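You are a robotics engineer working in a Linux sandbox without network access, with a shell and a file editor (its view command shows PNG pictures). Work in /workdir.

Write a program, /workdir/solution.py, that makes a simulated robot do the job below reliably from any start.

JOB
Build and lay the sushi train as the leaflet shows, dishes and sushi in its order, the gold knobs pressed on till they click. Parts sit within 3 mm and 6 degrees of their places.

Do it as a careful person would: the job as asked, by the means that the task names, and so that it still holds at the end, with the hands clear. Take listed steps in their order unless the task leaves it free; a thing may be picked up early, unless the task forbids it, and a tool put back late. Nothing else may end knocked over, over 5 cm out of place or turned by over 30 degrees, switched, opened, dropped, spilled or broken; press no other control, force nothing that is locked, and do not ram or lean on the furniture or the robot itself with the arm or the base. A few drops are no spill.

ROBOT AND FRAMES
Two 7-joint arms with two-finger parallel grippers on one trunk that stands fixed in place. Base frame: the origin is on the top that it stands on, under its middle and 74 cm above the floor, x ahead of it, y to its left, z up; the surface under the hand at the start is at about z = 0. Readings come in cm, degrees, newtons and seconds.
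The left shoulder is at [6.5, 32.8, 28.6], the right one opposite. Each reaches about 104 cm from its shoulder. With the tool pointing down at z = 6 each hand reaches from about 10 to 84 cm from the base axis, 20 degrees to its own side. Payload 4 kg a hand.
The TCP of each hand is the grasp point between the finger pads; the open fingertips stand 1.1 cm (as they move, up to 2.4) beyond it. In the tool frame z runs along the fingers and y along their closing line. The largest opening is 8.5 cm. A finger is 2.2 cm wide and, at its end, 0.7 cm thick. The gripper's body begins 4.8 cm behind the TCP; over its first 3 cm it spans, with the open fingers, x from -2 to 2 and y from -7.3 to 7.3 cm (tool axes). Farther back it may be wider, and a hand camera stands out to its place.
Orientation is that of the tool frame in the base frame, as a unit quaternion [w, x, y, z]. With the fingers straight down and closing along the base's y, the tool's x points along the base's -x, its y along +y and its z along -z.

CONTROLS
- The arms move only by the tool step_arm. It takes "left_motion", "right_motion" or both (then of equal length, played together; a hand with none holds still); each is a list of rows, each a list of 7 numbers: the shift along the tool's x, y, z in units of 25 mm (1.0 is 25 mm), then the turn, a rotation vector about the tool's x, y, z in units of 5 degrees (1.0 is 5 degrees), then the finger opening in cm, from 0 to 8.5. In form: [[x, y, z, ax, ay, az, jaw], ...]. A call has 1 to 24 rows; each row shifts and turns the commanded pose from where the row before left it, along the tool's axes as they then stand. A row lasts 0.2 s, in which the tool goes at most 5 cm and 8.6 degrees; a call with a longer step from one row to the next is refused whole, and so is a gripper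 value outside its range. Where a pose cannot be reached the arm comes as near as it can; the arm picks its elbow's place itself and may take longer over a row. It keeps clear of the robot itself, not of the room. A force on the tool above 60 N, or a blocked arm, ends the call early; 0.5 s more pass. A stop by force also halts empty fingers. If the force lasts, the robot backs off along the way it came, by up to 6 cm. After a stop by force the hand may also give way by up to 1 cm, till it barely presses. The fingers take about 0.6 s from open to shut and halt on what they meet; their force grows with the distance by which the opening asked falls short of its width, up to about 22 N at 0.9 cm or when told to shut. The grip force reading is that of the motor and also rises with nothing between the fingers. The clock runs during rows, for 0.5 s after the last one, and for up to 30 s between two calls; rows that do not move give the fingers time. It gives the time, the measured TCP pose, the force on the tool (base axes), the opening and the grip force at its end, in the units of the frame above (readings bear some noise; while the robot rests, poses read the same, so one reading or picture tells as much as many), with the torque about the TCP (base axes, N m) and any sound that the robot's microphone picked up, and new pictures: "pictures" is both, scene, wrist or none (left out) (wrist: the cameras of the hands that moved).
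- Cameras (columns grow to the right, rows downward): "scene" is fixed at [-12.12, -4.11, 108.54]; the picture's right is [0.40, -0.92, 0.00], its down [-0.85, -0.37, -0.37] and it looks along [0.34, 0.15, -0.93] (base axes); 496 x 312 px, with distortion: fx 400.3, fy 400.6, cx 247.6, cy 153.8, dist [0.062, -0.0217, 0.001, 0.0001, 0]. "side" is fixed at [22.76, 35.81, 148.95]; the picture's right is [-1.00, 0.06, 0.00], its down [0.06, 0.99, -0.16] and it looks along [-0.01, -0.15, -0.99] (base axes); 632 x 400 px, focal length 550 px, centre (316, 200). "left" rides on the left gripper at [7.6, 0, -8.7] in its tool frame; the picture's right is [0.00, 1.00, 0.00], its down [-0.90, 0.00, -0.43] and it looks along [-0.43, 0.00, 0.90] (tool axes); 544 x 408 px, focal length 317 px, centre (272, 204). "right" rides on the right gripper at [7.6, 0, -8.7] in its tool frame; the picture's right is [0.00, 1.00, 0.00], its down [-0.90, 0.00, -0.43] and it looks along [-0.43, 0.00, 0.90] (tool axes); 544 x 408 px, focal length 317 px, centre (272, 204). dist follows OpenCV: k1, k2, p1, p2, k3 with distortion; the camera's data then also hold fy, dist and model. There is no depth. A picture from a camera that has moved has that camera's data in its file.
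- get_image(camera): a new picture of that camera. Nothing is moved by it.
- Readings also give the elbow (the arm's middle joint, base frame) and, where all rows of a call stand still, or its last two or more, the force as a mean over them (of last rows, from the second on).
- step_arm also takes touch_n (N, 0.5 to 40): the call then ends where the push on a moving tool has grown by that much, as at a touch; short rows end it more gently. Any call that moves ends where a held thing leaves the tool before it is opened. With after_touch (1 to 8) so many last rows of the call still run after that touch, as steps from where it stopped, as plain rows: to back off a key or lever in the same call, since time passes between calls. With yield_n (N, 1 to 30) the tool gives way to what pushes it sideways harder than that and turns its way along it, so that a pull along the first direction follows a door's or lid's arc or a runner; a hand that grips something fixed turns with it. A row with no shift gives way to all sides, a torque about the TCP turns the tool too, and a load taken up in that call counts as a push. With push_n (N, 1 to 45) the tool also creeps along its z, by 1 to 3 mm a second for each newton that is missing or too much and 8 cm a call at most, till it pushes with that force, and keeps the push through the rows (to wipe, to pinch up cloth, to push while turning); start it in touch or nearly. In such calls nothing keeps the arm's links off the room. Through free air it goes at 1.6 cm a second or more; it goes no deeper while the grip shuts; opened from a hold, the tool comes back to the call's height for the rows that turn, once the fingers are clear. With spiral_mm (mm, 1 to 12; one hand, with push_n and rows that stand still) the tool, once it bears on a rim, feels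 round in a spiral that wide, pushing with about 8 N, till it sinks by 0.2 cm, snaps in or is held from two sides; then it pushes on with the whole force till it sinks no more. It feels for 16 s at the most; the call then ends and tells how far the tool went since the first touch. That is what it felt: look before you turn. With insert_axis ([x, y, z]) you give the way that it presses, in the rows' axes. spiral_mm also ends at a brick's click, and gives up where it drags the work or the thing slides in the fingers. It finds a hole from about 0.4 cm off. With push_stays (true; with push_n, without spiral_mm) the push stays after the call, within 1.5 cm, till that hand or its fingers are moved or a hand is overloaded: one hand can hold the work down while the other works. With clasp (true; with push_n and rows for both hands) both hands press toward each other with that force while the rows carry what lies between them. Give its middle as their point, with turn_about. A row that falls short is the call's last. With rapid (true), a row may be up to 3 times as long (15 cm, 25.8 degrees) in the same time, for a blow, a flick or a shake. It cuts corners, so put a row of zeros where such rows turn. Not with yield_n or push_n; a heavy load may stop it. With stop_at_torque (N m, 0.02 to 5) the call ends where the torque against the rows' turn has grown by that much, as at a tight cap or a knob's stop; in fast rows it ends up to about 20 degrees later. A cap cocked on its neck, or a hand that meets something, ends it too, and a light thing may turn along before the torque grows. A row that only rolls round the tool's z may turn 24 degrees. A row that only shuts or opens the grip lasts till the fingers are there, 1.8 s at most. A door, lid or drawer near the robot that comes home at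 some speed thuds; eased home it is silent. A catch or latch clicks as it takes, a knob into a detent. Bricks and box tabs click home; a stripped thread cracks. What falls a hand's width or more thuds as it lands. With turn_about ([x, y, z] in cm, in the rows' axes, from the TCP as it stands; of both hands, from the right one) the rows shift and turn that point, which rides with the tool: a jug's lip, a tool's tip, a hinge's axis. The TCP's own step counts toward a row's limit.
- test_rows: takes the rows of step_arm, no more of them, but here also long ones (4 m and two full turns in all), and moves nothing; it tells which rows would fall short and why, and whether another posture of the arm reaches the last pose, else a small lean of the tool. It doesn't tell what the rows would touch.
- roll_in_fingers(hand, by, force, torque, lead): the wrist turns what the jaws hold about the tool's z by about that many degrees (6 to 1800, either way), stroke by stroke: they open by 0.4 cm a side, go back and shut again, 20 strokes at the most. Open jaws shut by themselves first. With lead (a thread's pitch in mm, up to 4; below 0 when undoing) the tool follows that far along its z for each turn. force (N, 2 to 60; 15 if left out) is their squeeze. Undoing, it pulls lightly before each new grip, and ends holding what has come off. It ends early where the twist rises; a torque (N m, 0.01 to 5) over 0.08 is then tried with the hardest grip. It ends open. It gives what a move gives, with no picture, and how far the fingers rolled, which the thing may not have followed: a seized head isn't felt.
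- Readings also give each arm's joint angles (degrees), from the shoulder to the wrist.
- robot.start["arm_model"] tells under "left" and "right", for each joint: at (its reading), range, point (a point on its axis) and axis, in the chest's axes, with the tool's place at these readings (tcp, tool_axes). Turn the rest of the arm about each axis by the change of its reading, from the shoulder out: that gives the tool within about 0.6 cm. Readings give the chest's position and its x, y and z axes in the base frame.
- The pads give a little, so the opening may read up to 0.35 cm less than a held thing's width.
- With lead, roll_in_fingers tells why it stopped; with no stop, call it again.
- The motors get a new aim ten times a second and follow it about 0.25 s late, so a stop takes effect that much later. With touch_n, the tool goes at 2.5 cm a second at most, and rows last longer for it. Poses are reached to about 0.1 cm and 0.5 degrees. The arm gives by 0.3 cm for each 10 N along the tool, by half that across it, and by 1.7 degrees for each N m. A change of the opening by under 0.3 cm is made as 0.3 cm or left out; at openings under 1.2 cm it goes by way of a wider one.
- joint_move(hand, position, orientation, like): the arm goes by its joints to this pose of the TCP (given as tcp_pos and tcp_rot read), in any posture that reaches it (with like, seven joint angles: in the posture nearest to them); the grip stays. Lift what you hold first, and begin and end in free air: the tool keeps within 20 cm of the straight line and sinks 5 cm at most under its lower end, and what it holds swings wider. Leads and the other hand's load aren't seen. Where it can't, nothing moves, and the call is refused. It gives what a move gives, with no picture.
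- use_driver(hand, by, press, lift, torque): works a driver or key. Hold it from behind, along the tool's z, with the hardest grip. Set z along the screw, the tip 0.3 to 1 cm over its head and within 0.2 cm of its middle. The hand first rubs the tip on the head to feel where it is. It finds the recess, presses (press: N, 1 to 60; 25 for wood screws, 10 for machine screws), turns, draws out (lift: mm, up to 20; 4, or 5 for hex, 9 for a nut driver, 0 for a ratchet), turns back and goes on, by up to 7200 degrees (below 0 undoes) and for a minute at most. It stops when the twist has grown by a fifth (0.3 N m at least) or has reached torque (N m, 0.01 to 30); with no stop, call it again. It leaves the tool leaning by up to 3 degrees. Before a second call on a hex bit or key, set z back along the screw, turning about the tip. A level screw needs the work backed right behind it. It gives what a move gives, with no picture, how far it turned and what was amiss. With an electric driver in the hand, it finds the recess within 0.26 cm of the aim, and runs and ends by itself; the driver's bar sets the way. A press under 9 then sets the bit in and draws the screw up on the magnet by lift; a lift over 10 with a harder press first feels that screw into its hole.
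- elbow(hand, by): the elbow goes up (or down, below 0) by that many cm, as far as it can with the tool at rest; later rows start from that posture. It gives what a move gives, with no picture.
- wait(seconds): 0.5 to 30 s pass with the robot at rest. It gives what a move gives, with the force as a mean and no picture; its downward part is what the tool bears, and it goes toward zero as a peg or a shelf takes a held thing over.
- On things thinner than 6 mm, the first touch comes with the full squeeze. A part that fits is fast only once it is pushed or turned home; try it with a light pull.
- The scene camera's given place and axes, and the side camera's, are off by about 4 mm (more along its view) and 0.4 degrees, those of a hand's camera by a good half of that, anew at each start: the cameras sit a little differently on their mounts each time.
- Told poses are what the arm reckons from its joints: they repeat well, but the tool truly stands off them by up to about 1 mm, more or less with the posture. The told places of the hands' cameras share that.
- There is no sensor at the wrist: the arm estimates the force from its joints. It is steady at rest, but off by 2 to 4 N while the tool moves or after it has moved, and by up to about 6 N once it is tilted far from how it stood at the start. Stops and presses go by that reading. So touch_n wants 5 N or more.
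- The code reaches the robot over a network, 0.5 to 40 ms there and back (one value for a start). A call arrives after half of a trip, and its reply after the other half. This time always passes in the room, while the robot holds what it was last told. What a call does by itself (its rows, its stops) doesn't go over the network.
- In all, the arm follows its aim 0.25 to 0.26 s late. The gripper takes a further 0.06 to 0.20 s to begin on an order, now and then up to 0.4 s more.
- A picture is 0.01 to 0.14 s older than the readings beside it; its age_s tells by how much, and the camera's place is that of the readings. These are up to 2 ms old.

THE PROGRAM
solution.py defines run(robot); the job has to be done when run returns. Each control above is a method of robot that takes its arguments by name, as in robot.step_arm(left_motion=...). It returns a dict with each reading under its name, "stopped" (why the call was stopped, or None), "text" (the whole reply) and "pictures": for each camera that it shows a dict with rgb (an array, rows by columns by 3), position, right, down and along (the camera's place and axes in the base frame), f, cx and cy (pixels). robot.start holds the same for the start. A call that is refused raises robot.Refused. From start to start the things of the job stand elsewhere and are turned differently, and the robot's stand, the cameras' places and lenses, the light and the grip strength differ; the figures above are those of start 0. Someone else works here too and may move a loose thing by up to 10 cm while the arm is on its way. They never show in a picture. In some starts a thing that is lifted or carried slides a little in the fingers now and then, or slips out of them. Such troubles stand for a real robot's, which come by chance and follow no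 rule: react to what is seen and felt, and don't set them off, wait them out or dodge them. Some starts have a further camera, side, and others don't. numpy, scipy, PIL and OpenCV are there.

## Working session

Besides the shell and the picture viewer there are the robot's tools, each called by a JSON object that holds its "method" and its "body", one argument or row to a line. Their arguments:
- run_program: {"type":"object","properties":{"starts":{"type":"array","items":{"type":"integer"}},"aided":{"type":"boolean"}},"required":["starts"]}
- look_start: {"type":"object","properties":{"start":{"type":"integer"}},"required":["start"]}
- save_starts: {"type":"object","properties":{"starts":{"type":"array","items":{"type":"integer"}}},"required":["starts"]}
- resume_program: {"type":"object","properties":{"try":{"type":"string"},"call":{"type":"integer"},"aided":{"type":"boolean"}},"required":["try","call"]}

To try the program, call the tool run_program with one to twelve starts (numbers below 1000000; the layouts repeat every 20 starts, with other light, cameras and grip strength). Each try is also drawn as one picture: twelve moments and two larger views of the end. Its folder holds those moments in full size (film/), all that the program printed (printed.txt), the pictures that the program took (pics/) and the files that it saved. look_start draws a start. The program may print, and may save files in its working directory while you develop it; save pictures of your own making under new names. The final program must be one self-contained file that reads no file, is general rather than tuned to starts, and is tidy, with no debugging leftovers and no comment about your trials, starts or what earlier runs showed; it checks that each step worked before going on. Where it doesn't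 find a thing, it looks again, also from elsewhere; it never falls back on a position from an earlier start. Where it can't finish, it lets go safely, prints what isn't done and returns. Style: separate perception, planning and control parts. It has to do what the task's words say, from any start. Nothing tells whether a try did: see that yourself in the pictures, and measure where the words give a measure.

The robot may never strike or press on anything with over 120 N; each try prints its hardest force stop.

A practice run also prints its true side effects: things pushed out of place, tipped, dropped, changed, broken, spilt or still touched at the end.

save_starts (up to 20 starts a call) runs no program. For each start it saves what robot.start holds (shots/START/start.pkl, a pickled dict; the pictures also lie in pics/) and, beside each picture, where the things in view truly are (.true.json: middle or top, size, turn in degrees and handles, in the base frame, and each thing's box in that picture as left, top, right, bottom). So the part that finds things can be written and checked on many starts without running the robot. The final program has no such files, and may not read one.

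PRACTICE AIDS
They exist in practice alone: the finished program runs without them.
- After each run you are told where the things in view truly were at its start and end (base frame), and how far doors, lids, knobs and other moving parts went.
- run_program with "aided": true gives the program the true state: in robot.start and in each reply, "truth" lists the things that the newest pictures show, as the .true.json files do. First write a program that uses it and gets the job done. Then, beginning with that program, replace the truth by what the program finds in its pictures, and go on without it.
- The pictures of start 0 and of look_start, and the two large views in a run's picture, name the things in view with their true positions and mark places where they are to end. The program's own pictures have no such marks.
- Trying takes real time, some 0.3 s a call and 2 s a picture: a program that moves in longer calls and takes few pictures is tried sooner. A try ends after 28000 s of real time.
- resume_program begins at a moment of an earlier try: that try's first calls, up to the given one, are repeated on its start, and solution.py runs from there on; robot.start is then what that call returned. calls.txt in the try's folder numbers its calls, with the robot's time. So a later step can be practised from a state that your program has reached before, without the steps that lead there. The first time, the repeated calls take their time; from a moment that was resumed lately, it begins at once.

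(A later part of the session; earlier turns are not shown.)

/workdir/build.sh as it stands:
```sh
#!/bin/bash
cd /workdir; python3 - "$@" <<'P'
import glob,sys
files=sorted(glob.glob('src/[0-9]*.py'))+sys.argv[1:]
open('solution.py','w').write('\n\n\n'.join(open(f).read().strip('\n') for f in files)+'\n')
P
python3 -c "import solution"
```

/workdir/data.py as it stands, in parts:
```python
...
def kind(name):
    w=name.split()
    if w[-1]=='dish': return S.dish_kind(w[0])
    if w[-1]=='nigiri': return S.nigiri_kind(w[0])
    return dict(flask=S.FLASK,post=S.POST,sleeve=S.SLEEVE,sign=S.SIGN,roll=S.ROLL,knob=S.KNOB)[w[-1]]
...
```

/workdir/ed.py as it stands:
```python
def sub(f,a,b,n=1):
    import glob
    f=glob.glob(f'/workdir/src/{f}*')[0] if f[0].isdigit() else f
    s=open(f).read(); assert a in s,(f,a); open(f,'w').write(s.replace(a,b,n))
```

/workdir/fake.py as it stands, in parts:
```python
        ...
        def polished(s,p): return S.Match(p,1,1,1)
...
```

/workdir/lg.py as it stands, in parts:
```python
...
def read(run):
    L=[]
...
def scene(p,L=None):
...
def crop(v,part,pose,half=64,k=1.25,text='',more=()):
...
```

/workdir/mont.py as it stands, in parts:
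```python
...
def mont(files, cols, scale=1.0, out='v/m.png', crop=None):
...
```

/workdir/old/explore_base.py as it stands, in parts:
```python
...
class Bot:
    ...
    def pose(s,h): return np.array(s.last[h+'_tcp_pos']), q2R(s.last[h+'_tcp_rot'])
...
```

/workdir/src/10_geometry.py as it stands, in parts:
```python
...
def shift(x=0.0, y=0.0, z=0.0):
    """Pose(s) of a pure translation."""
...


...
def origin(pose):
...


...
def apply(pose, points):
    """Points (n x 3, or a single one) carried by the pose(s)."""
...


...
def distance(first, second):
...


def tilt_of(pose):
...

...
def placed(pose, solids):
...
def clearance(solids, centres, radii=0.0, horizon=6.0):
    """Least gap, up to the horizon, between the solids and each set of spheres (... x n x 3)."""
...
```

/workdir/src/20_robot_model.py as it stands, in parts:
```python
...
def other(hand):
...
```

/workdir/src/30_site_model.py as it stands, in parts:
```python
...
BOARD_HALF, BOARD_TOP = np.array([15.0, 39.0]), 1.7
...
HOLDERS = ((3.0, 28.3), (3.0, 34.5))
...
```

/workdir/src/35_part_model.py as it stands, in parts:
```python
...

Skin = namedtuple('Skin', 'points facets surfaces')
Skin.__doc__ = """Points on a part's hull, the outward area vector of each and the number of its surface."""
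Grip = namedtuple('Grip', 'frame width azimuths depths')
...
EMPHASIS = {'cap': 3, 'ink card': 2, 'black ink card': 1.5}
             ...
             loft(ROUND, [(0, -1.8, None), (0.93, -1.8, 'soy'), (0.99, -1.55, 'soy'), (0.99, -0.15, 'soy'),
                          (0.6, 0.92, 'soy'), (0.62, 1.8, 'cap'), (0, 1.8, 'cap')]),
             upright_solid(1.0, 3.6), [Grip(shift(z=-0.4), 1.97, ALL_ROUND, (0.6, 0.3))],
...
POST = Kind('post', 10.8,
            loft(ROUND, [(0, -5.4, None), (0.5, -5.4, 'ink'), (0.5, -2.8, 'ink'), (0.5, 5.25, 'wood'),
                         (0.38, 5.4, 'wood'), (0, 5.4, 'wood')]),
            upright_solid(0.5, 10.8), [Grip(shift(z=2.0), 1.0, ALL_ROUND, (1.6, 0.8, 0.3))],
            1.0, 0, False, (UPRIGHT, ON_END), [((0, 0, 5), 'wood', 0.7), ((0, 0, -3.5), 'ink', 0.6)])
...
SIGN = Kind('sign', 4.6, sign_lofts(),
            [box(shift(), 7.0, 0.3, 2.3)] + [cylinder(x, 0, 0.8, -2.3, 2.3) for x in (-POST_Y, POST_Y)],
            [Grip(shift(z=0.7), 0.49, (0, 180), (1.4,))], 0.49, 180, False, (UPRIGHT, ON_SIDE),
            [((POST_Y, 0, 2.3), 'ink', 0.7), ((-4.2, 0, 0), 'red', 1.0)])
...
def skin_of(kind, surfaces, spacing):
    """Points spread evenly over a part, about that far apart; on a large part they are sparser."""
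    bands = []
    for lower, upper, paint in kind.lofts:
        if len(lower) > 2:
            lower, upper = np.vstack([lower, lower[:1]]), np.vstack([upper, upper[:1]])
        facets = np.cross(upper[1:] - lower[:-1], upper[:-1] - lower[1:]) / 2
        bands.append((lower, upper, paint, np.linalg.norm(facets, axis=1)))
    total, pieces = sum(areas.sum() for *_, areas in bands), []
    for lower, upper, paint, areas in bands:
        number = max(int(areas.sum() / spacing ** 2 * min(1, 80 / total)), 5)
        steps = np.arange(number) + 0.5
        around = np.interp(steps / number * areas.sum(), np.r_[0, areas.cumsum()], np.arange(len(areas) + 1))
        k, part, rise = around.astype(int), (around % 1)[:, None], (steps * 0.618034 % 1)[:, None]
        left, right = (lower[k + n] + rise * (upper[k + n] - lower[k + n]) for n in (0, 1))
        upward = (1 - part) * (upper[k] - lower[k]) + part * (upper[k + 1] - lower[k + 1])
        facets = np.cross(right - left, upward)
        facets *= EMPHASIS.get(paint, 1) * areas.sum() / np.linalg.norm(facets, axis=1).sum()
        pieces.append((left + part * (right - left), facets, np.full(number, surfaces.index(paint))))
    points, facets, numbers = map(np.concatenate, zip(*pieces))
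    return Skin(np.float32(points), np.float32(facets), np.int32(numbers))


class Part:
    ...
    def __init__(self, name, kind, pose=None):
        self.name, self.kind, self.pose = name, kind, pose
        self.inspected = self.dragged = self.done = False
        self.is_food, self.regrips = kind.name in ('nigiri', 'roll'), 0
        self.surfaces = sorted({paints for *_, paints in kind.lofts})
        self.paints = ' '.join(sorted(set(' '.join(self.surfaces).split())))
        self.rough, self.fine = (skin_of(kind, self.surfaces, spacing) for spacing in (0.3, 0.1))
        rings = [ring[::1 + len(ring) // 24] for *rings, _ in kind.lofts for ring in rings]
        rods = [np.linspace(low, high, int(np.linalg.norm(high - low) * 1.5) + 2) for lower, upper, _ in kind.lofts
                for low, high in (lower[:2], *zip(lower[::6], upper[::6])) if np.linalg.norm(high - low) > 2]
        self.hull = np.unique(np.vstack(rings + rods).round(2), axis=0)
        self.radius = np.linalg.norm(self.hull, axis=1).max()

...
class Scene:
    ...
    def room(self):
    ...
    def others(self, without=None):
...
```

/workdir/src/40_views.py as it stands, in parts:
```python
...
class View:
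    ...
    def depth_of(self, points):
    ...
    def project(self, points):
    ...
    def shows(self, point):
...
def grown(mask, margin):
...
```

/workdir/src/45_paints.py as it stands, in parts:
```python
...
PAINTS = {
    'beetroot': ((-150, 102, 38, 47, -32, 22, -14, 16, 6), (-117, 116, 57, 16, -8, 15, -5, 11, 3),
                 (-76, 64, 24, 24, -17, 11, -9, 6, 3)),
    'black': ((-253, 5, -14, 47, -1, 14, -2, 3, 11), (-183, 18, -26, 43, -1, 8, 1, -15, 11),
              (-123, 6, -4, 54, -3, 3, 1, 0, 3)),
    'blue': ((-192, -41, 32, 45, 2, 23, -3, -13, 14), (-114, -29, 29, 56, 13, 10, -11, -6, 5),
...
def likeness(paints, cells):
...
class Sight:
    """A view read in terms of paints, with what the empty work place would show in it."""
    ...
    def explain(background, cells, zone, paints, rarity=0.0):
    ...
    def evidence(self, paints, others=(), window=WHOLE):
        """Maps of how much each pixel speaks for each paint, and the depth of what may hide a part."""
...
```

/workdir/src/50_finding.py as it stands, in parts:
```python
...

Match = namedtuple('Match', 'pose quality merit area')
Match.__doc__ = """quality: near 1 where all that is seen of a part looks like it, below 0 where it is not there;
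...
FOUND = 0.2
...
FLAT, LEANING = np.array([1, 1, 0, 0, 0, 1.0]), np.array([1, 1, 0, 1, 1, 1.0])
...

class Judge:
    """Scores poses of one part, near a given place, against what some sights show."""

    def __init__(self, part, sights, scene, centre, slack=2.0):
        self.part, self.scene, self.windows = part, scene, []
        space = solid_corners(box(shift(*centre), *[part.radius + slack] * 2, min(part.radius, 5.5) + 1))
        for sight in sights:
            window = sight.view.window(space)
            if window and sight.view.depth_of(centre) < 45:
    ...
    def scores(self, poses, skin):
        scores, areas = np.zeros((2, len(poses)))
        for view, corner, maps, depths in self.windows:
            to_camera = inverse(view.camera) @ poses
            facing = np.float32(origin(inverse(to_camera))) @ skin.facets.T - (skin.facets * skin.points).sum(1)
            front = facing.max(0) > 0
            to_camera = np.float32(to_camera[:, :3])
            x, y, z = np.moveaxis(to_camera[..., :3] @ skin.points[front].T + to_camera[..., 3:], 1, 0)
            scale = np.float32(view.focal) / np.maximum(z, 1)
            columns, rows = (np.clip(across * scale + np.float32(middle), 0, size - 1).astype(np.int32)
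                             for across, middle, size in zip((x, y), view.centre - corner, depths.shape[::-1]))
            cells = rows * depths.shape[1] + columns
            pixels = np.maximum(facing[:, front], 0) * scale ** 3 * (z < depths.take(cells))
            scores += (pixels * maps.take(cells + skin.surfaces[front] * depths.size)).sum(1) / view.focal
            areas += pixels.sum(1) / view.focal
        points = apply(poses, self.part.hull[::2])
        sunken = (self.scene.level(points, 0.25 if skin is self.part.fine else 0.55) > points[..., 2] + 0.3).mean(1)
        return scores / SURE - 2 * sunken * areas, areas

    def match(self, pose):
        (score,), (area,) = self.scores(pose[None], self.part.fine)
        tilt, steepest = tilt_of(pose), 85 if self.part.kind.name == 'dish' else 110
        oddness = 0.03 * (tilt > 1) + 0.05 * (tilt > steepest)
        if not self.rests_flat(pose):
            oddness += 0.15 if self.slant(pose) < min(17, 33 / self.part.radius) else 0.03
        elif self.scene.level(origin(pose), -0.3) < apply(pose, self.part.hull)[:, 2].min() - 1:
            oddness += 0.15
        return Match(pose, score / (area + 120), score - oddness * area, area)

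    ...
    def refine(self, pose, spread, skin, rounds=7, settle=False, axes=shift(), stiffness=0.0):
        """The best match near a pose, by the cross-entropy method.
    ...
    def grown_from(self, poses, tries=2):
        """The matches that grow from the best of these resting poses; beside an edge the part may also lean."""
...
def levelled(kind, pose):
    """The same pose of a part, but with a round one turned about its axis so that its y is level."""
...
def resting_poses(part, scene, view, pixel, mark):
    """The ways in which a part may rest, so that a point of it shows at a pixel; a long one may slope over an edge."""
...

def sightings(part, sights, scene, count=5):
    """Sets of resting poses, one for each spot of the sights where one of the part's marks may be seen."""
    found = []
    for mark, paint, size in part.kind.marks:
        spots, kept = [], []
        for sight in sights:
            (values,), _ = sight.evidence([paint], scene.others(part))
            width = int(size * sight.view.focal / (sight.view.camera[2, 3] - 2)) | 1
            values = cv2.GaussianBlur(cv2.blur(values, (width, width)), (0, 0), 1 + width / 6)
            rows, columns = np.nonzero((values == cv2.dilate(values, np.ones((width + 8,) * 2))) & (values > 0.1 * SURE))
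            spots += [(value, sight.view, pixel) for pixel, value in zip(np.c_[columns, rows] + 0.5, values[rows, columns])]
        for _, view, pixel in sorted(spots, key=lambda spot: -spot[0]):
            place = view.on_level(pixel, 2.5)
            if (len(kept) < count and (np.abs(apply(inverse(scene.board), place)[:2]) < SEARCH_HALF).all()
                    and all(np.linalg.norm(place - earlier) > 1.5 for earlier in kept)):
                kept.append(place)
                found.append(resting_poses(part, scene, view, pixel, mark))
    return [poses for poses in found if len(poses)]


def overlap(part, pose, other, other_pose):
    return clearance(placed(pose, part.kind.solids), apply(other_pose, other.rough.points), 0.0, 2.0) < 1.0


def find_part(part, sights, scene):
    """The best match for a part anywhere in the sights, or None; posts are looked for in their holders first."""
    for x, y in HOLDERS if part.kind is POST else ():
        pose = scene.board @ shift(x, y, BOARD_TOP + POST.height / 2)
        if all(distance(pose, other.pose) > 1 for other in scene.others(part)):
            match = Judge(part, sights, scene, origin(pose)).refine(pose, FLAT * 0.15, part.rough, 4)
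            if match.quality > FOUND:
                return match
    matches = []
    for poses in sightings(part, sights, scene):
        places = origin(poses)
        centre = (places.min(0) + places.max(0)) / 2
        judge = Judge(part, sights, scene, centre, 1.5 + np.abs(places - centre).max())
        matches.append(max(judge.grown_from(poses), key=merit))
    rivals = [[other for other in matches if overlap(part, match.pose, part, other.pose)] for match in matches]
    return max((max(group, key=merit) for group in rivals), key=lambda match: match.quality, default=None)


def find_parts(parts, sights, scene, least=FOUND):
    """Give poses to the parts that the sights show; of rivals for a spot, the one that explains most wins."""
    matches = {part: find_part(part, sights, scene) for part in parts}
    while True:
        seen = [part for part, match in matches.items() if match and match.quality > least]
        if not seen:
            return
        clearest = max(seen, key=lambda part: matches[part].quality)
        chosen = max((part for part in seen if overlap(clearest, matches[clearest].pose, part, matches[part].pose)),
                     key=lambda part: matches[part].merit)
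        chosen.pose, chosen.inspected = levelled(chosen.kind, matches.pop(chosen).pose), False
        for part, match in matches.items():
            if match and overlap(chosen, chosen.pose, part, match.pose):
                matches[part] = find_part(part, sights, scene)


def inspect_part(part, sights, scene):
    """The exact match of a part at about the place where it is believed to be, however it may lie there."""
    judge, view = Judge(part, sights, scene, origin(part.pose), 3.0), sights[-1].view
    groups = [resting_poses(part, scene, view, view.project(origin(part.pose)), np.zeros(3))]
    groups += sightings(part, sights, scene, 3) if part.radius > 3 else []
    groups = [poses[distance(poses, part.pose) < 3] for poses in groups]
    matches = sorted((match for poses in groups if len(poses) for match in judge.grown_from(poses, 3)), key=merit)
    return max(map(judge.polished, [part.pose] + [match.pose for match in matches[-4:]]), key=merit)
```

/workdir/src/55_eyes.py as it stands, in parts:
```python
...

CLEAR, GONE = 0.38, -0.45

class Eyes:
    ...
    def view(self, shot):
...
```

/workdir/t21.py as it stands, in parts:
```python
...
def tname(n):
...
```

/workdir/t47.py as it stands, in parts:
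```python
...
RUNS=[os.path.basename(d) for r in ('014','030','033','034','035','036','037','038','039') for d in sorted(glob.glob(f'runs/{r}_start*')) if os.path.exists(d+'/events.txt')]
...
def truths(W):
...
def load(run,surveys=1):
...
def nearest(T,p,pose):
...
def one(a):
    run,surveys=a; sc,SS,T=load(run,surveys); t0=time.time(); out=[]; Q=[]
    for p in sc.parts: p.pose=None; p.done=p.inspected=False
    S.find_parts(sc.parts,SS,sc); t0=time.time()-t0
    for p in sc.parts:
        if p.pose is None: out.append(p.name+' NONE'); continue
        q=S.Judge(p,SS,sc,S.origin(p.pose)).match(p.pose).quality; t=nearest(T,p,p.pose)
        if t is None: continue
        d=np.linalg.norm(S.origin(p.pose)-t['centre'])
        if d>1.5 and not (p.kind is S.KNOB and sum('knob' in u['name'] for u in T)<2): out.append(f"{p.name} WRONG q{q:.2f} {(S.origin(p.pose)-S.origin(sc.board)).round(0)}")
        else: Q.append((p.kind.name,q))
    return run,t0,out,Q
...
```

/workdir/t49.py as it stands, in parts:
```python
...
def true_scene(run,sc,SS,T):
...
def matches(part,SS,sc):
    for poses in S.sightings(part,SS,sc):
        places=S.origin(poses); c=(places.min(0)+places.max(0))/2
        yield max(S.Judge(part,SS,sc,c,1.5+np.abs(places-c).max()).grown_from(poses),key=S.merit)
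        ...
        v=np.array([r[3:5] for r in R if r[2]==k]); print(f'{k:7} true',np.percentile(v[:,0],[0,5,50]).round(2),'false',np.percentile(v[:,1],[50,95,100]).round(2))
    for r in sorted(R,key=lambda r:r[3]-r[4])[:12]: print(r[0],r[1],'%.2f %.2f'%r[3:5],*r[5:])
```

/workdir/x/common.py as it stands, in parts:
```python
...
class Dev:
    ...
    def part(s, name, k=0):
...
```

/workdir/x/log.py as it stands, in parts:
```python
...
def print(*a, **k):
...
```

```bash
cd /workdir && export OMP_NUM_THREADS=1 OPENBLAS_NUM_THREADS=1; cat > t50.py <<'E'
from t49 import *
I=[]
for run,name in zip(sys.argv[1::2],sys.argv[2::2]):
    sc,SS,T=load(run); true_scene(run,sc,SS,T); p=sc.steps[name].part; P,p.pose=p.pose,None
    M=list(matches(p,SS,sc)); bad=max([m for m in M if not S.overlap(p,P,p,m.pose)],key=lambda m:m.quality)
    row=[crop(s.view,p,bad.pose,48,2,f'{run[-3:]} {k} {bad.quality:.2f}') for k,s in enumerate(SS) if s.view.shows(S.origin(bad.pose)) and s.view.depth_of(S.origin(bad.pose))<45]
    I+=(row+[np.zeros_like(row[0])]*3)[:3]
mont(I,6,1)
E
python3 t50.py 034_start201 'roll sushi' 014_start29 'roll sushi' 034_start209 'roll sushi' 033_start114 'roll sushi' 034_start208 'soy flask' 034_start208 sign 014_start37 'soy flask' 034_start200 'roll sushi'
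```

```text
(no output)
```

View /workdir/v/m.png

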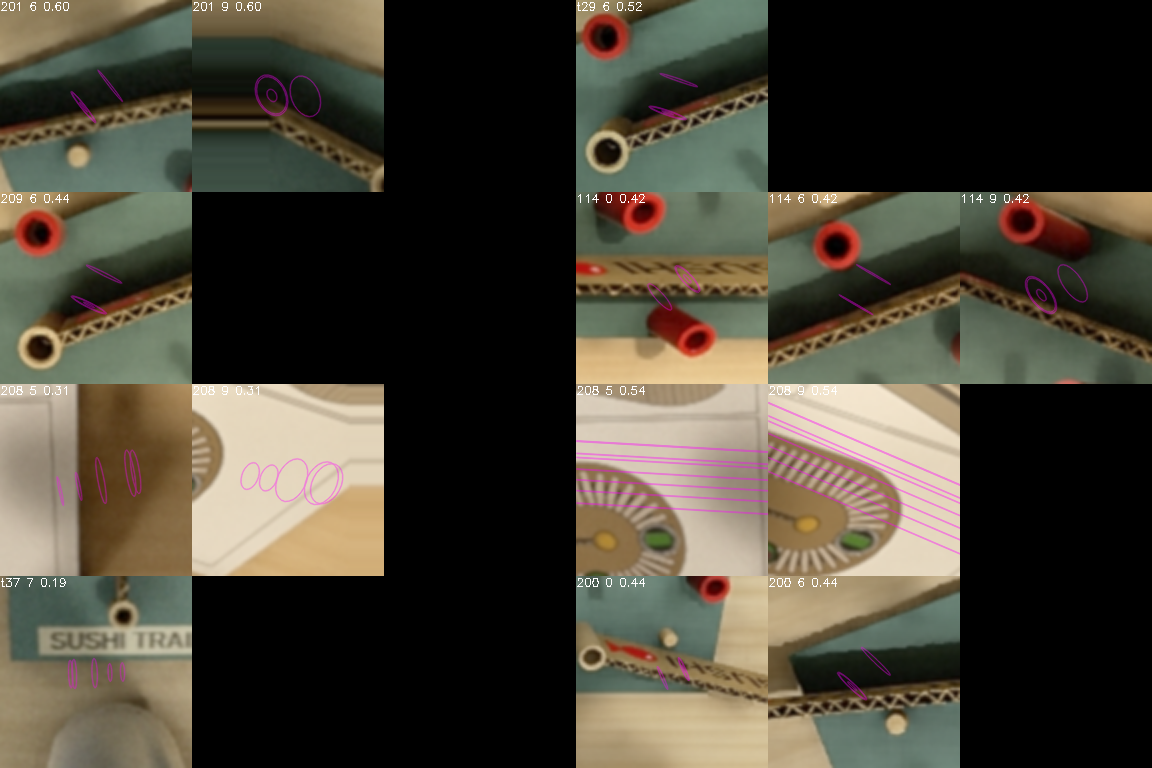

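```bash
cd /workdir && export OMP_NUM_THREADS=1 OPENBLAS_NUM_THREADS=1; cp -r src /tmp/src_033; grep -n "def grown" -A6 src/*.py | cut -d- -f3-; grep -n "def clearance" -A22 src/10*.py; python3 - <<'E'
from ed import sub
sub('35',"facets *= EMPHASIS.get(paint, 1) * areas.sum()","facets *= areas.sum()")
sub('35',"EMPHASIS = {'cap': 3, 'ink card': 2, 'black ink card': 1.5}\n","")
sub('50',"FOUND = 0.2\n","FOUND = 0.2\nTELLING = {'cap': 3, 'ink card': 2, 'black ink card': 1.5}\n")
sub('50',"""                maps = np.pad([cv2""","""                maps = [np.minimum(values, values * TELLING.get(paints, 1)) for values, paints in zip(maps, part.surfaces)]
                maps = np.pad([cv2""")
sub('45',"""        self.background = likeness(' '.join(PAINTS), self.cells) - 4.5
""","""        pale = np.float32(likeness('white', self.cells) > likeness('table board', self.cells))
        glare = cv2.blur(pale, (int(9 * view.focal / max(view.camera[2, 3], 12)),) * 2) > 0.4
        self.background = likeness(' '.join(PAINTS), self.cells) - 4.5
""")
sub('45',"""'black white ink', 2, 0),
""","""'black white ink', 2, 0),
                (glare, 'white', 25, 0),
""")
sub('45',"""                depths = np.minimum(depths, covered)
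""","""                if part.kind is SIGN:
                    self.explain(background, cells, grown(np.isfinite(covered), 30), 'nori', 0.7)
                depths = np.minimum(depths, covered)
""")
E
./build.sh; sed -i 's/^    for r in sorted(R,key=lambda r:r\[3\]-r\[4\])\[:12\]/    for r in sorted(R,key=lambda r:r[3]-max(r[4],.1))[:12]/' t49.py; time python3 t49.py
```

```text
src/40_views.py:90:def grown(mask, margin):
    return cv2.dilate(mask.astype(np.uint8), np.ones((2 * margin + 1,) * 2, np.uint8)) > 0


def joined(outlines):
    return Outline(*map(np.concatenate, zip(*outlines)))


src/50_finding.py:104:    def grown_from(self, poses, tries=2):
        """The matches that grow from the best of these resting poses; beside an edge the part may also lean."""
        scores = self.scores(poses, self.part.rough)[0]
        starts = [np.where(group, scores, -np.inf).argmax() for group in (tilt_of(poses) < 1, self.rests_flat(poses))]
        for _ in range(tries):
            starts.append(scores.argmax())
            differences = np.abs(poses - poses[starts[-1]])
137:def clearance(solids, centres, radii=0.0, horizon=6.0):
138-    """Least gap, up to the horizon, between the solids and each set of spheres (... x n x 3)."""
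139-    gap = np.full(centres.shape[:-2], horizon)
140-    flat = centres.reshape(-1, 3)
141-    low, high = flat.min(0), flat.max(0)
142-    reach = np.max(radii) + horizon
143-    for solid in solids:
144-        extent = np.abs(solid.pose[:3, :3]) @ (solid.half + [solid.radius, solid.radius, 0]) + reach
145-        if (origin(solid.pose) - extent < high).all() and (origin(solid.pose) + extent > low).all():
146-            gap = np.minimum(gap, (solid_distance(solid, centres) - radii).min(-1))
147-    return gap
flask   true [-1.    0.15  0.39] false [0.   0.19 0.3 ]
sleeve  true [0.63 0.69 0.8 ] false [-1.  0.  0.]
sign    true [0.49 0.52 0.67] false [0.   0.17 0.52]
knob    true [0.6  0.69 0.78] false [-1.    0.17  0.43]
dish    true [-0.35  0.47  0.82] false [-1.    0.16  0.34]
nigiri  true [0.35 0.66 0.77] false [0.   0.31 0.34]
roll    true [0.38 0.5  0.6 ] false [0.   0.26 0.3 ]
034_start203 soy flask -1.00 0.20 [-17.  17.   2.] 0
014_start38 black dish -0.35 -1.00 None None
034_start208 soy flask 0.15 0.30 [ 26. -11.   1.] 101
014_start37 soy flask 0.15 0.19 [-12. -39.   3.] 142
034_start203 white dish 0.35 0.34 [-18.  18.   1.] 0
033_start104 white dish 0.18 -1.00 None None
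034_start208 sign 0.61 0.52 [26. -5.  2.] 0
033_start117 soy flask 0.24 0.02 [-17.  32.   2.] 0
030_start33 soy flask 0.25 0.00 [-24. -29.   2.] 0
033_start119 white dish 0.25 -1.00 None None
034_start217 soy flask 0.26 0.00 [-19.  31.   2.] 0
034_start200 soy flask 0.26 0.00 [-24.  28.   2.] 0
real	1m45.258s
user	3m22.527s
sys	0m0.389s
```

```bash
cd /workdir && export OMP_NUM_THREADS=1 OPENBLAS_NUM_THREADS=1; cat > t51.py <<'E'
"""Evidence maps round the true part."""
from t49 import *
I=[]; name=sys.argv[1]
for run in sys.argv[2:]:
    sc,SS,T=load(run); true_scene(run,sc,SS,T); p=sc.steps[name].part
    J=S.Judge(p,SS,sc,S.origin(p.pose)); m=J.polished(p.pose); n=0
    for k,s in enumerate(SS):
        v=s.view
        if v.shows(S.origin(p.pose)) and v.depth_of(S.origin(p.pose))<45 and n<2:
            q=S.Judge(p,[s],sc,S.origin(p.pose)).match(m.pose)
            if q.area<30: continue
            n+=1; I.append(crop(v,p,m.pose,28,3,f'{run[-3:]} {k} {q.quality:.2f}')); c=v.project(S.origin(m.pose)).astype(int)
            maps,_=s.evidence(p.surfaces,sc.others(p)); im=np.zeros(maps[0].shape+(3,),np.float32)
            for j,mp in enumerate(maps[:3]): im[...,j]=(mp+3)/6*255
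            I.append(cv2.resize(cv2.getRectSubPix(im.astype(np.uint8),(56,56),(c[0]-.5,c[1]-.5)),None,fx=3,fy=3,interpolation=cv2.INTER_NEAREST))
print(p.surfaces); mont(I,8,1)
E
python3 t51.py 'soy flask' 034_start203 034_start208 014_start37 033_start117 030_start33 034_start217 034_start200 033_start105 034_start201 034_start207
```

```text
['cap', 'soy']
```

View /workdir/v/m.png

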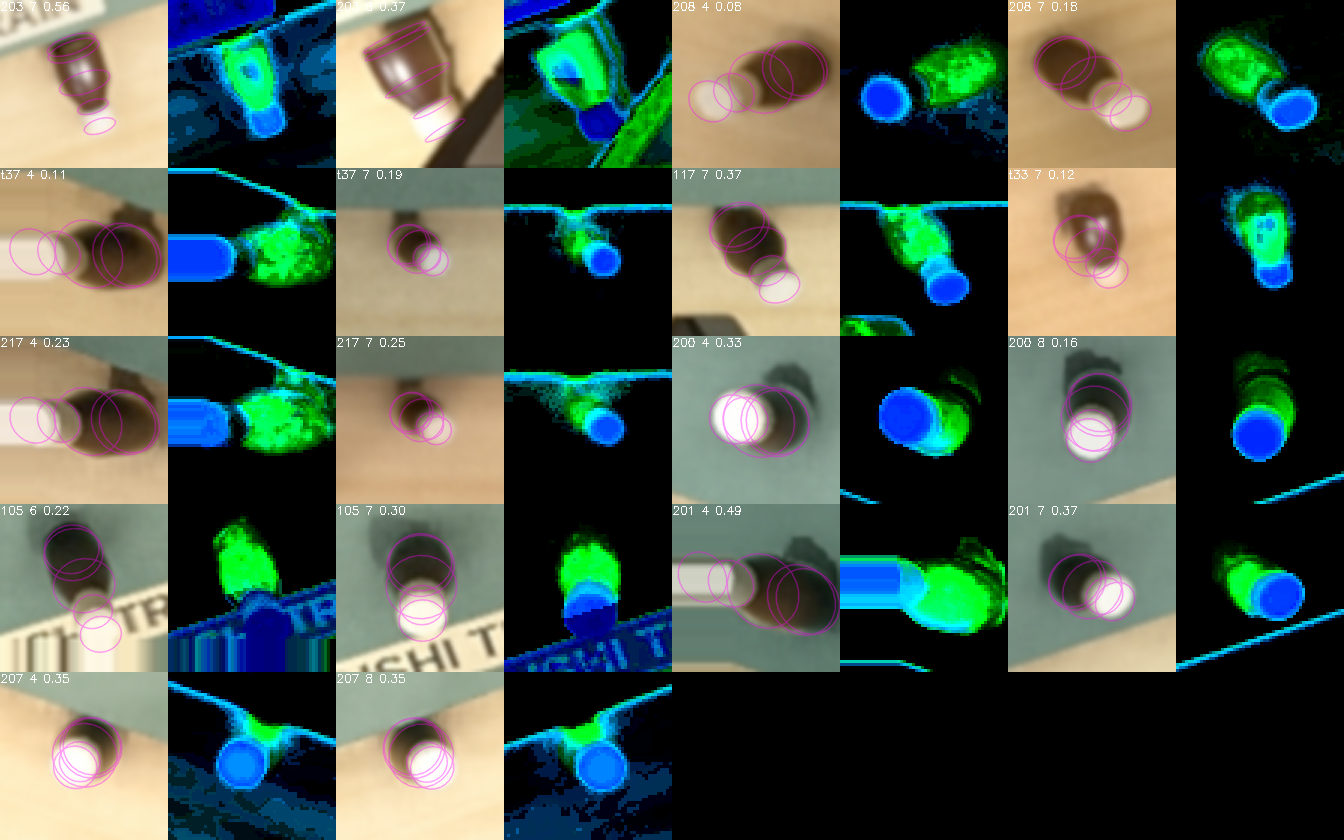

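```bash
cd /workdir && export OMP_NUM_THREADS=1 OPENBLAS_NUM_THREADS=1; cp /tmp/src_033/35_part_model.py /tmp/src_033/50_finding.py src/; python3 - <<'E'
from ed import sub
sub('35',"""'points facets surfaces')
Skin.__doc__ = \"\"\"Points on a part's hull, the outward area vector of each and the number of its surface.\"\"\"""","""'points facets surfaces weights')
Skin.__doc__ = \"\"\"Points on a part's hull; of each the outward area vector, the number of its surface and its weight.\"\"\"""")
sub('35',"facets *= EMPHASIS.get(paint, 1) * areas.sum()","facets *= areas.sum()")
sub('35',"""    return Skin(np.float32(points), np.float32(facets), np.int32(numbers))""","""    weights = np.float32([EMPHASIS.get(paint, 1) for paint in surfaces])
    return Skin(np.float32(points), np.float32(facets), np.int32(numbers), weights[numbers])""")
sub('50',"np.maximum(facing[:, front], 0) * scale ** 3 *","np.maximum(facing[:, front], 0) * skin.weights[front] * scale ** 3 *")
sub('50',"""'pose quality merit area')""","""'pose quality merit area claim')""")
sub('50',"""area: the number of those pixels.\"\"\"""","""area: the number of those pixels;
claim: like merit, but with all pixels weighing the same, so that different parts can be compared.\"\"\"""")
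sub('50',"""        (score,), (area,) = self.scores(pose[None], self.part.fine)
""","""        skin = self.part.fine
        (score,), (area,) = self.scores(pose[None], skin)
        (plain_score,), (plain_area,) = self.scores(pose[None], skin._replace(weights=np.ones_like(skin.weights)))
""")
sub('50',"score - oddness * area, area)","score - oddness * area, area, plain_score - oddness * plain_area)")
sub('50',"0.25 if skin is self.part.fine else 0.55","0.55 if skin is self.part.rough else 0.25")
sub('50',"key=lambda part: matches[part].merit)","key=lambda part: matches[part].claim)")
sub('50',"""        matches.append(max(judge.grown_from(poses), key=merit))
""","""        matches.append(max(judge.grown_from(poses), key=merit))
    matches = [match for match in matches if clearance(scene.room(), apply(match.pose, part.hull)) > -1]
""")
sub('45',"""        pale = np.float32(likeness('white', self.cells) > likeness('table board', self.cells))
        glare = cv2.blur(pale, (int(9 * view.focal / max(view.camera[2, 3], 12)),) * 2) > 0.4
""","""        pale = np.float32(~board & np.isinf(room) & (likeness('white', self.cells) > likeness('table', self.cells) - 1))
        glare = cv2.blur(pale, (int(9 * view.focal / max(view.camera[2, 3], 12)),) * 2) > 0.3
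""")
sub('45',"(glare, 'white', 25, 0)","(grown(glare, 30) & ~board, 'white', 2, 0)")
sub('t49.py',"    for poses in S.sightings(part,SS,sc):","    return [m for m in matches0(part,SS,sc) if S.clearance(sc.room(),S.apply(m.pose,part.hull))>-1]\ndef matches0(part,SS,sc):\n    for poses in S.sightings(part,SS,sc):")
E
./build.sh; time python3 t49.py
```

```text
flask   true [-1.    0.17  0.57] false [0.   0.19 0.49]
sleeve  true [0.63 0.69 0.81] false [-1. -1. -1.]
sign    true [0.49 0.52 0.68] false [-1.    0.06  0.21]
knob    true [0.62 0.68 0.78] false [-1.    0.17  0.43]
dish    true [-0.32  0.62  0.88] false [-1.   -0.65  0.15]
nigiri  true [0.33 0.65 0.78] false [0.   0.04 0.32]
roll    true [0.48 0.51 0.6 ] false [0.   0.26 0.32]
034_start203 soy flask -1.00 0.49 [-0. 40.  2.] 27
033_start118 black dish -0.32 -1.00 None None
014_start38 black dish -0.31 -1.00 None None
034_start208 soy flask 0.17 0.31 [ 26. -11.   1.] 101
033_start117 soy flask 0.17 0.19 [-17.  32.   2.] 0
014_start37 soy flask 0.32 0.19 [-12. -39.   4.] 144
033_start105 soy flask 0.29 0.08 [-17.  36.   2.] 0
034_start205 soy flask 0.30 0.00 [-19. -27.   2.] 0
034_start217 soy flask 0.31 0.00 [-19.  30.   2.] 0
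034_start217 egg sushi 0.33 0.00 [-26.   1.   1.] 0
030_start33 soy flask 0.34 0.00 [-24. -29.   2.] 0
014_start38 roll sushi 0.57 0.30 [-11. -40.   1.] 0
real	1m43.149s
user	3m21.982s
sys	0m0.315s
```

```bash
cd /workdir && export OMP_NUM_THREADS=1 OPENBLAS_NUM_THREADS=1; cat > t48.py <<'E'
from t49 import *
for run,n in zip(sys.argv[1::2],sys.argv[2::2]):
    sc,SS,T=load(run); true_scene(run,sc,SS,T); b=S.origin(sc.board)*[1,1,0]; part=sc.steps[n].part; P=part.pose
    print(run,n,'ref',(S.origin(P)-b).round(1),round(S.tilt_of(P)),'q %.2f'%S.Judge(part,SS,sc,S.origin(P)).polished(P).quality,[((t['centre']-b).round(1),t['tilt']) for t in T if tname(n) in t['name']])
    part.pose=None
    for m in matches0(part,SS,sc): print('    ',(S.origin(m.pose)-b).round(1),round(S.tilt_of(m.pose)),'q %.2f merit %.0f area %.0f claim %.0f'%m[1:])
E
python3 t48.py 034_start203 'soy flask' 033_start118 'black dish' 034_start208 'soy flask' 033_start117 'soy flask'
```

```text
034_start203 soy flask ref [-17.5  26.4   1. ] 90 q 0.46 [(array([-17.4,  26.3,   1. ]), 90)]
     [-0.5 39.7  2.1] 27 q 0.50 merit 753 area 1593 claim 263
     [-0.6 39.8  2. ] 29 q 0.48 merit 727 area 1598 claim 251
     [-24.  -28.5   1.8] 0 q 0.00 merit 0 area 0 claim 0
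     [-27.6 -27.9   1.8] 0 q 0.00 merit 0 area 0 claim 0
     [-0.5 39.8  2.1] 28 q 0.49 merit 733 area 1575 claim 254
     [-1.7 52.8  1.8] 0 q -0.05 merit -50 area 920 claim -119
     [ -5.3 -26.5   3.5] 0 q -0.85 merit -1920 area 2148 claim -1289
     [ -5.9 -26.6   3.5] 0 q -0.84 merit -2007 area 2258 claim -1328
     [ -8.8 -25.4   2.7] 101 q -0.71 merit -1007 area 1238 claim -1007
     [ 7.  46.3  1.8] 0 q -0.42 merit -924 area 2056 claim -573
033_start118 black dish ref [-15.6 -14.7   1.7] 77 q 0.64 [(array([-15.8, -14.5,   1.7]), 77)]
     [-15.6 -14.7   1.8] 77 q 0.63 merit 987 area 1590 claim 987
034_start208 soy flask ref [-24.9  15.2   1.8] 0 q 0.17 [(array([-24.8,  15.1,   1.8]), 0)]
     [-24.9  15.1   1.8] 0 q 0.17 merit 583 area 3363 claim 288
     [-25.6  37.4   1.8] 0 q 0.00 merit 0 area 0 claim 0
     [-25.8  34.9   1.8] 0 q 0.00 merit 0 area 0 claim 0
     [-24.   37.1   1.8] 0 q 0.00 merit 0 area 0 claim 0
     [-25.5  33.1   1.8] 0 q 0.00 merit 0 area 0 claim 0
     [ 0.5 51.2  1. ] 101 q -0.90 merit -1156 area 1123 claim -918
     [-24.9  15.1   1.8] 0 q 0.16 merit 574 area 3363 claim 285
     [ 25.8 -10.7   1. ] 101 q 0.31 merit 218 area 649 claim 218
     [-24.9  15.1   1.8] 0 q 0.17 merit 587 area 3365 claim 289
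     [-31.8  -8.4   1. ] 101 q -0.86 merit -760 area 738 claim -606
033_start117 soy flask ref [-16.7  19.1   1.8] 0 q 0.17 [(array([-16.9,  19. ,   1.8]), 0)]
     [-19.2 -31.6   1.8] 0 q 0.00 merit 0 area 0 claim 0
     [-16.   31.3   3.3] 26 q 0.28 merit 260 area 1026 claim 13
     [-16.8  32.2   1.8] 0 q 0.19 merit 165 area 740 claim 14
     [-25.4 -31.3   1.8] 0 q 0.00 merit 0 area 0 claim 0
     [28.3 -9.   1.8] 0 q 0.00 merit 0 area 0 claim 0
     [ 4.4 49.5  1.8] 0 q 0.00 merit 0 area 0 claim 0
     [ 0.8 56.7  1.8] 0 q 0.00 merit 0 area 0 claim 0
     [-16.7  19.2   1.8] 0 q 0.17 merit 327 area 1800 claim 303
     [ 4.9 49.3  1.8] 0 q 0.00 merit 0 area 0 claim 0
     [ 6.4 48.5  1.8] 0 q 0.00 merit 0 area 0 claim 0
```

```bash
cd /workdir && export OMP_NUM_THREADS=1 OPENBLAS_NUM_THREADS=1; cat > t52.py <<'E'
"""Inspections in logs: quality of the part and of rival kinds at the same place."""
from t47 import *
def pairs(run):
    f=f'/tmp/insp_{run}.pkl'
    if not os.path.exists(f):
        L=read(run); out=[]; k=0
        while k<len(L)-1:
            a,b=L[k:k+2]
            if a['tag'][:1]==b['tag'][:1]==['inspect'] and a['step']==b['step'] and 'check_closely' not in a['tag']: out.append((k,a,b)); k+=1
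            k+=1
        seen={}; out=[o for o in out if seen.setdefault(o[1]['step'],[]).append(0) or len(seen[o[1]['step']])<=3]
        pickle.dump(out,open(f,'wb'))
    return pickle.load(open(f,'rb'))
RIV=['soy flask','left sleeve','left knob','red dish','white dish','green dish','black dish','egg sushi','carrot sushi','roll sushi','beetroot sushi','cucumber sushi']
def one(run):
    R=[]
    for k,a,b in pairs(run):
        sc=scene(b); part=sc.steps[b['step']].part; P=part.pose
        if P is None or part.kind is S.POST: continue
        SS=[S.Sight(view(p),p['gains'][p['hand']],sc) for p in (a,b)]; T=truths([a,b]); t=nearest(T,part,P)
        real=t is not None and np.linalg.norm(t['centre']-S.origin(P))<2.5 or part.kind is S.KNOB
        m=S.inspect_part(part,SS,sc); riv=[]
        for n in RIV:
            r=sc.steps[n].part
            if r.kind is part.kind or part.kind is S.SIGN: continue
            keep=r.pose; r.pose,part.pose=P,None
            J=S.Judge(r,SS,sc,S.origin(P),3.0); v=SS[-1].view; poses=S.resting_poses(r,sc,v,v.project(S.origin(P)),np.zeros(3))
            if len(poses) and (J.scores(poses,r.rough)[0].max()>-100): riv.append((n,S.inspect_part(r,SS,sc)))
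            r.pose,part.pose=keep,P
        best=max(riv,key=lambda x:x[1].claim,default=None)
        R.append((run,k,part.name,part.kind.name,real,m.quality,m.claim,round(S.tilt_of(m.pose)),t and t['tilt'],best and (best[0],round(best[1].quality,2),round(best[1].claim))))
    return R
if __name__=='__main__':
    cv2.setNumThreads(0); A=sys.argv[1:] or ['033','034']; runs=[r for r in RUNS if any(r.startswith(a) for a in A)]
    with Pool(2) as P: R=sum(P.map(one,runs,1),[])
    pickle.dump(R,open('/tmp/R52.pkl','wb'))
    for k in dict.fromkeys(r[3] for r in R):
        v=[r for r in R if r[3]==k and r[4]]; print(f'{k:7}',len(v),'true q',np.percentile([r[5] for r in v],[0,5,50]).round(2),'rival/own claim',np.percentile([r[9][2]/r[6] if r[9] else 0 for r in v],[50,95,100]).round(2))
    for r in R:
        if not r[4] or r[5]<.3 or (r[9] and r[9][2]>.75*r[6]): print(*r[:3],r[4],'q %.2f claim %.0f'%r[5:7],*r[7:])
E
time python3 t52.py
```

```text
flask   24 true q [0.14 0.28 0.69] rival/own claim [0.48 0.67 0.71]
sleeve  32 true q [-0.04  0.85  0.89] rival/own claim [0.02 0.65 0.84]
sign    30 true q [0.46 0.59 0.72] rival/own claim [0. 0. 0.]
knob    22 true q [0.66 0.78 0.85] rival/own claim [0.31 0.38 0.39]
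dish    72 true q [0.58 0.74 0.92] rival/own claim [0.13 0.59 0.88]
nigiri  49 true q [0.68 0.71 0.85] rival/own claim [0.   0.61 0.66]
roll    22 true q [0.69 0.75 0.81] rival/own claim [0.33 0.98 1.27]
033_start102 28 left sleeve True q 0.94 claim 3490 90 90 ('red dish', np.float64(0.75), 2949)
033_start102 66 red dish True q 0.89 claim 3704 56 64 ('left sleeve', np.float64(0.92), 3271)
033_start103 18 soy flask True q 0.25 claim 1171 0 0 None
033_start103 125 roll sushi True q 0.82 claim 1884 90 90 ('soy flask', np.float64(0.51), 1855)
033_start105 10 soy flask False q 0.46 claim 751 40 0 ('roll sushi', np.float64(0.78), 1682)
033_start105 14 soy flask False q -0.04 claim -327 0 0 None
033_start105 50 soy flask False q -0.03 claim -266 0 0 ('roll sushi', np.float64(0.81), 1611)
033_start112 132 roll sushi True q 0.80 claim 1482 0 0 ('beetroot sushi', np.float64(0.51), 1135)
033_start113 14 soy flask True q 0.14 claim 949 0 0 None
033_start113 32 left sleeve True q 0.88 claim 3283 90 90 ('red dish', np.float64(0.73), 2649)
033_start117 23 soy flask False q 0.01 claim 0 101 0 None
033_start117 25 soy flask False q -0.51 claim -203 0 0 None
033_start117 27 soy flask False q -0.21 claim -632 101 0 None
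033_start119 34 right sleeve True q -0.04 claim -298 37 0 None
034_start201 30 roll sushi False q 0.12 claim 199 90 0 None
034_start203 26 soy flask False q 0.10 claim -549 0 90 None
034_start203 30 roll sushi True q 0.92 claim 2075 90 90 ('soy flask', np.float64(0.51), 2642)
034_start208 26 soy flask False q 0.52 claim 852 51 0 ('carrot sushi', np.float64(0.39), 848)
034_start217 30 roll sushi True q 0.85 claim 1951 90 90 ('soy flask', np.float64(0.43), 1866)
real	0m52.052s
user	1m41.381s
sys	0m0.829s
```

```bash
cd /workdir && export OMP_NUM_THREADS=1 OPENBLAS_NUM_THREADS=1; cat > t53.py <<'E'
from t52 import *
I=[]
for run,k in zip(sys.argv[1::2],map(int,sys.argv[2::2])):
    _,a,b=[p for p in pairs(run) if p[0]==k][0]; sc=scene(b); p=sc.steps[b['step']].part
    SS=[S.Sight(view(x),x['gains'][x['hand']],sc) for x in (a,b)]; m=S.inspect_part(p,SS,sc); print((S.origin(m.pose)-S.origin(sc.board)).round(1))
    for s in SS:
        v=s.view; q=S.Judge(p,[s],sc,S.origin(m.pose)).match(m.pose)
        I.append(crop(v,p,m.pose,64,2,f'{run[-3:]} {k} {q.quality:.2f}')); c=v.project(S.origin(m.pose)).astype(int)
        maps,_=s.evidence(p.surfaces,sc.others(p)); im=np.zeros(maps[0].shape+(3,),np.float32)
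        for j,mp in enumerate(maps[:3]): im[...,j]=(mp+3)/6*255
        I.append(cv2.resize(cv2.getRectSubPix(im.astype(np.uint8),(128,128),(c[0]-.5,c[1]-.5)),None,fx=2,fy=2,interpolation=cv2.INTER_NEAREST))
mont(I,4,1)
E
python3 t53.py 033_start103 18 033_start113 14 034_start208 26
```

```text
[-11.   30.8   3.5]
[-10.9  30.9   3.5]
[ 14.4 -25.6   2.4]
```

View /workdir/v/m.png

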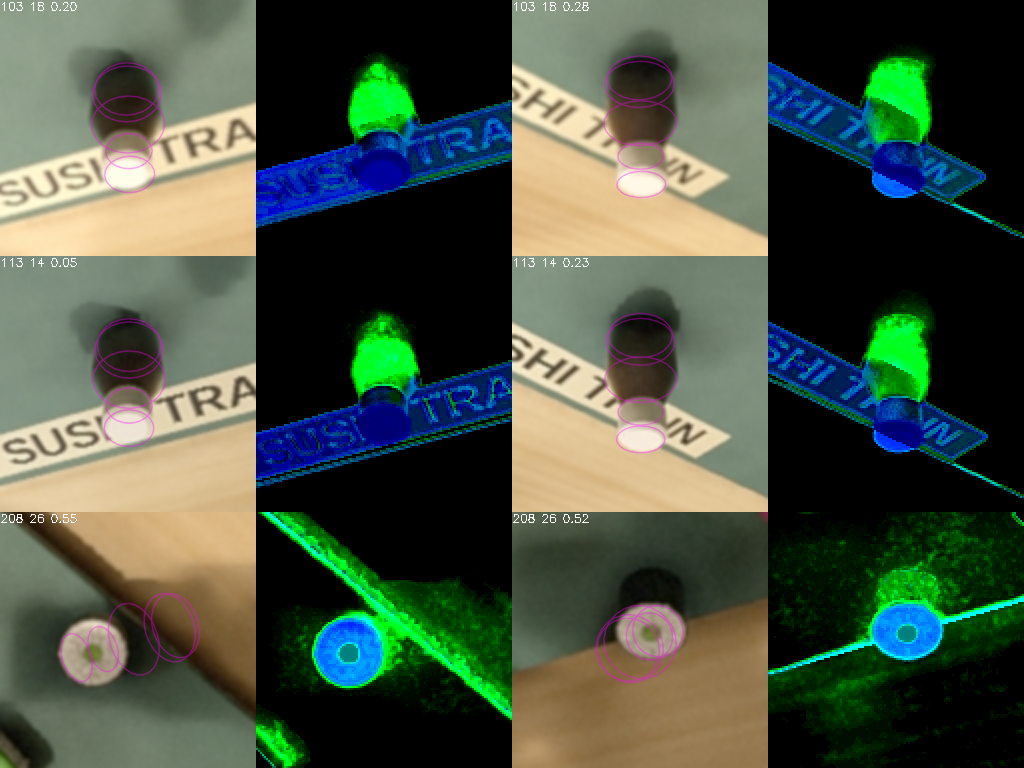

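```bash
cd /workdir && export OMP_NUM_THREADS=1 OPENBLAS_NUM_THREADS=1; python3 - <<'E'
from ed import sub
s=open('src/50_finding.py').read()
a=s.index('def find_part(part'); b=s.index('def inspect_part')
s=s[:a]+'''def candidates(part, sights, scene):
    """Matches for a part anywhere in the sights; posts are looked for in their holders first."""
    matches = []
    for x, y in HOLDERS if part.kind is POST else ():
        pose = scene.board @ shift(x, y, BOARD_TOP + POST.height / 2)
        if all(distance(pose, other.pose) > 1 for other in scene.others(part)):
            matches.append(Judge(part, sights, scene, origin(pose)).refine(pose, FLAT * 0.15, part.rough, 4))
    if not any(match.quality > FOUND for match in matches):
        for poses in sightings(part, sights, scene):
            places = origin(poses)
            centre = (places.min(0) + places.max(0)) / 2
            judge = Judge(part, sights, scene, centre, 1.5 + np.abs(places - centre).max())
            matches.append(max(judge.grown_from(poses), key=merit))
    doubts = [sum(distance(match.pose, pose) < 2 for pose in part.ruled_out) for match in matches]
    return [match._replace(quality=match.quality * 0.6 ** doubt) for match, doubt in zip(matches, doubts)
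            if match.quality > FAINT and clearance(scene.room(), apply(match.pose, part.hull)) > -1]


def find_parts(parts, sights, scene, least):
    """Give poses to the parts that the sights show, the clearest first; of rivals for a spot, the strongest wins."""
    for bar in sorted({max(least, CLEAR), least}, reverse=True):
        pool = [match for part in parts if part.pose is None for match in candidates(part, sights, scene)
                if match.quality > min(least, FOUND)]
        rivals = np.array([[overlap(match, other) for other in pool] for match in pool])
        strengths, qualities = np.array([(strength(match), match.quality) for match in pool]).reshape(-1, 2).T
        running = np.ones(len(pool), bool)
        while running.any():
            unbeaten = running & (qualities > bar) & ~(rivals & running & (strengths > strengths[:, None])).any(1)
            if not unbeaten.any():
                break
            best = np.argmax(qualities * unbeaten)
            accept(pool[best], False)
            running &= ~rivals[best] & np.array([match.part.pose is None for match in pool])


def accept(match, inspected):
    part = match.part
    part.pose, part.quality, part.inspected = levelled(part.kind, match.pose), match.quality, inspected


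'''+s[b:]
open('src/50_finding.py','w').write(s)
sub('50','''def overlap(part, pose, other, other_pose):
    return clearance(placed(pose, part.kind.solids), apply(other_pose, other.rough.points), 0.0, 2.0) < 1.0
''','''def overlap(match, other):
    """Whether two matches take up the same space."""
    if distance(match.pose, other.pose) > match.part.radius + other.part.radius:
        return False
    points = apply(other.pose, other.part.rough.points)
    return clearance(placed(match.pose, match.part.kind.solids), points, 0.0, 1.0) < 0.3
''')
sub('50',"'pose quality merit area claim')","'part pose quality merit area claim')")
sub('50',"return Match(pose, score","return Match(self.part, pose, score")
sub('50',"FOUND = 0.2\n","FAINT, FOUND, CLEAR = 0.1, 0.2, 0.38\n")
sub('50','''class Judge:''','''def strength(match):
    return match.claim * np.sqrt(max(match.quality, 0))


class Judge:''')
sub('50',"count=5):","count=8):")
sub('55',"CLEAR, GONE = 0.38, -0.45","GONE = -0.45")
sub('35',"""        self.inspected = self.dragged = self.done = False
""","""        self.inspected = self.dragged = self.done = False
        self.quality, self.ruled_out = 0.0, []
""")
sub('35',"EMPHASIS = {'cap': 3,","EMPHASIS = {'cap white': 3,")
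sub('35',"(0.62, 1.8, 'cap'), (0, 1.8, 'cap')","(0.62, 1.8, 'cap white'), (0, 1.8, 'cap white')")
sub('t47.py',"S.find_parts(sc.parts,SS,sc);","S.find_parts(sc.parts,SS,sc,S.FOUND);")
E
./build.sh; time python3 t47.py
```

```text
014_start22 soy flask NONE; roll sushi WRONG q0.77 [-13.   4.   2.]
033_start117 soy flask WRONG q0.08 [ 3. 31.  3.]; sign WRONG q0.32 [-6. 32.  4.]
034_start203 soy flask WRONG q0.49 [-0. 40.  2.]
034_start208 soy flask WRONG q0.31 [ 26. -11.   1.]
40 runs, cpu 5.2 {'flask': [0.32, 0.32, 0.59], 'post': [0.16, 0.34, 0.46], 'sleeve': [0.64, 0.67, 0.8], 'sign': [0.5, 0.52, 0.69], 'knob': [0.68, 0.68, 0.77], 'dish': [0.49, 0.63, 0.88], 'nigiri': [0.33, 0.66, 0.78], 'roll': [0.49, 0.51, 0.6]}
real	2m0.977s
user	3m53.157s
sys	0m0.789s
```

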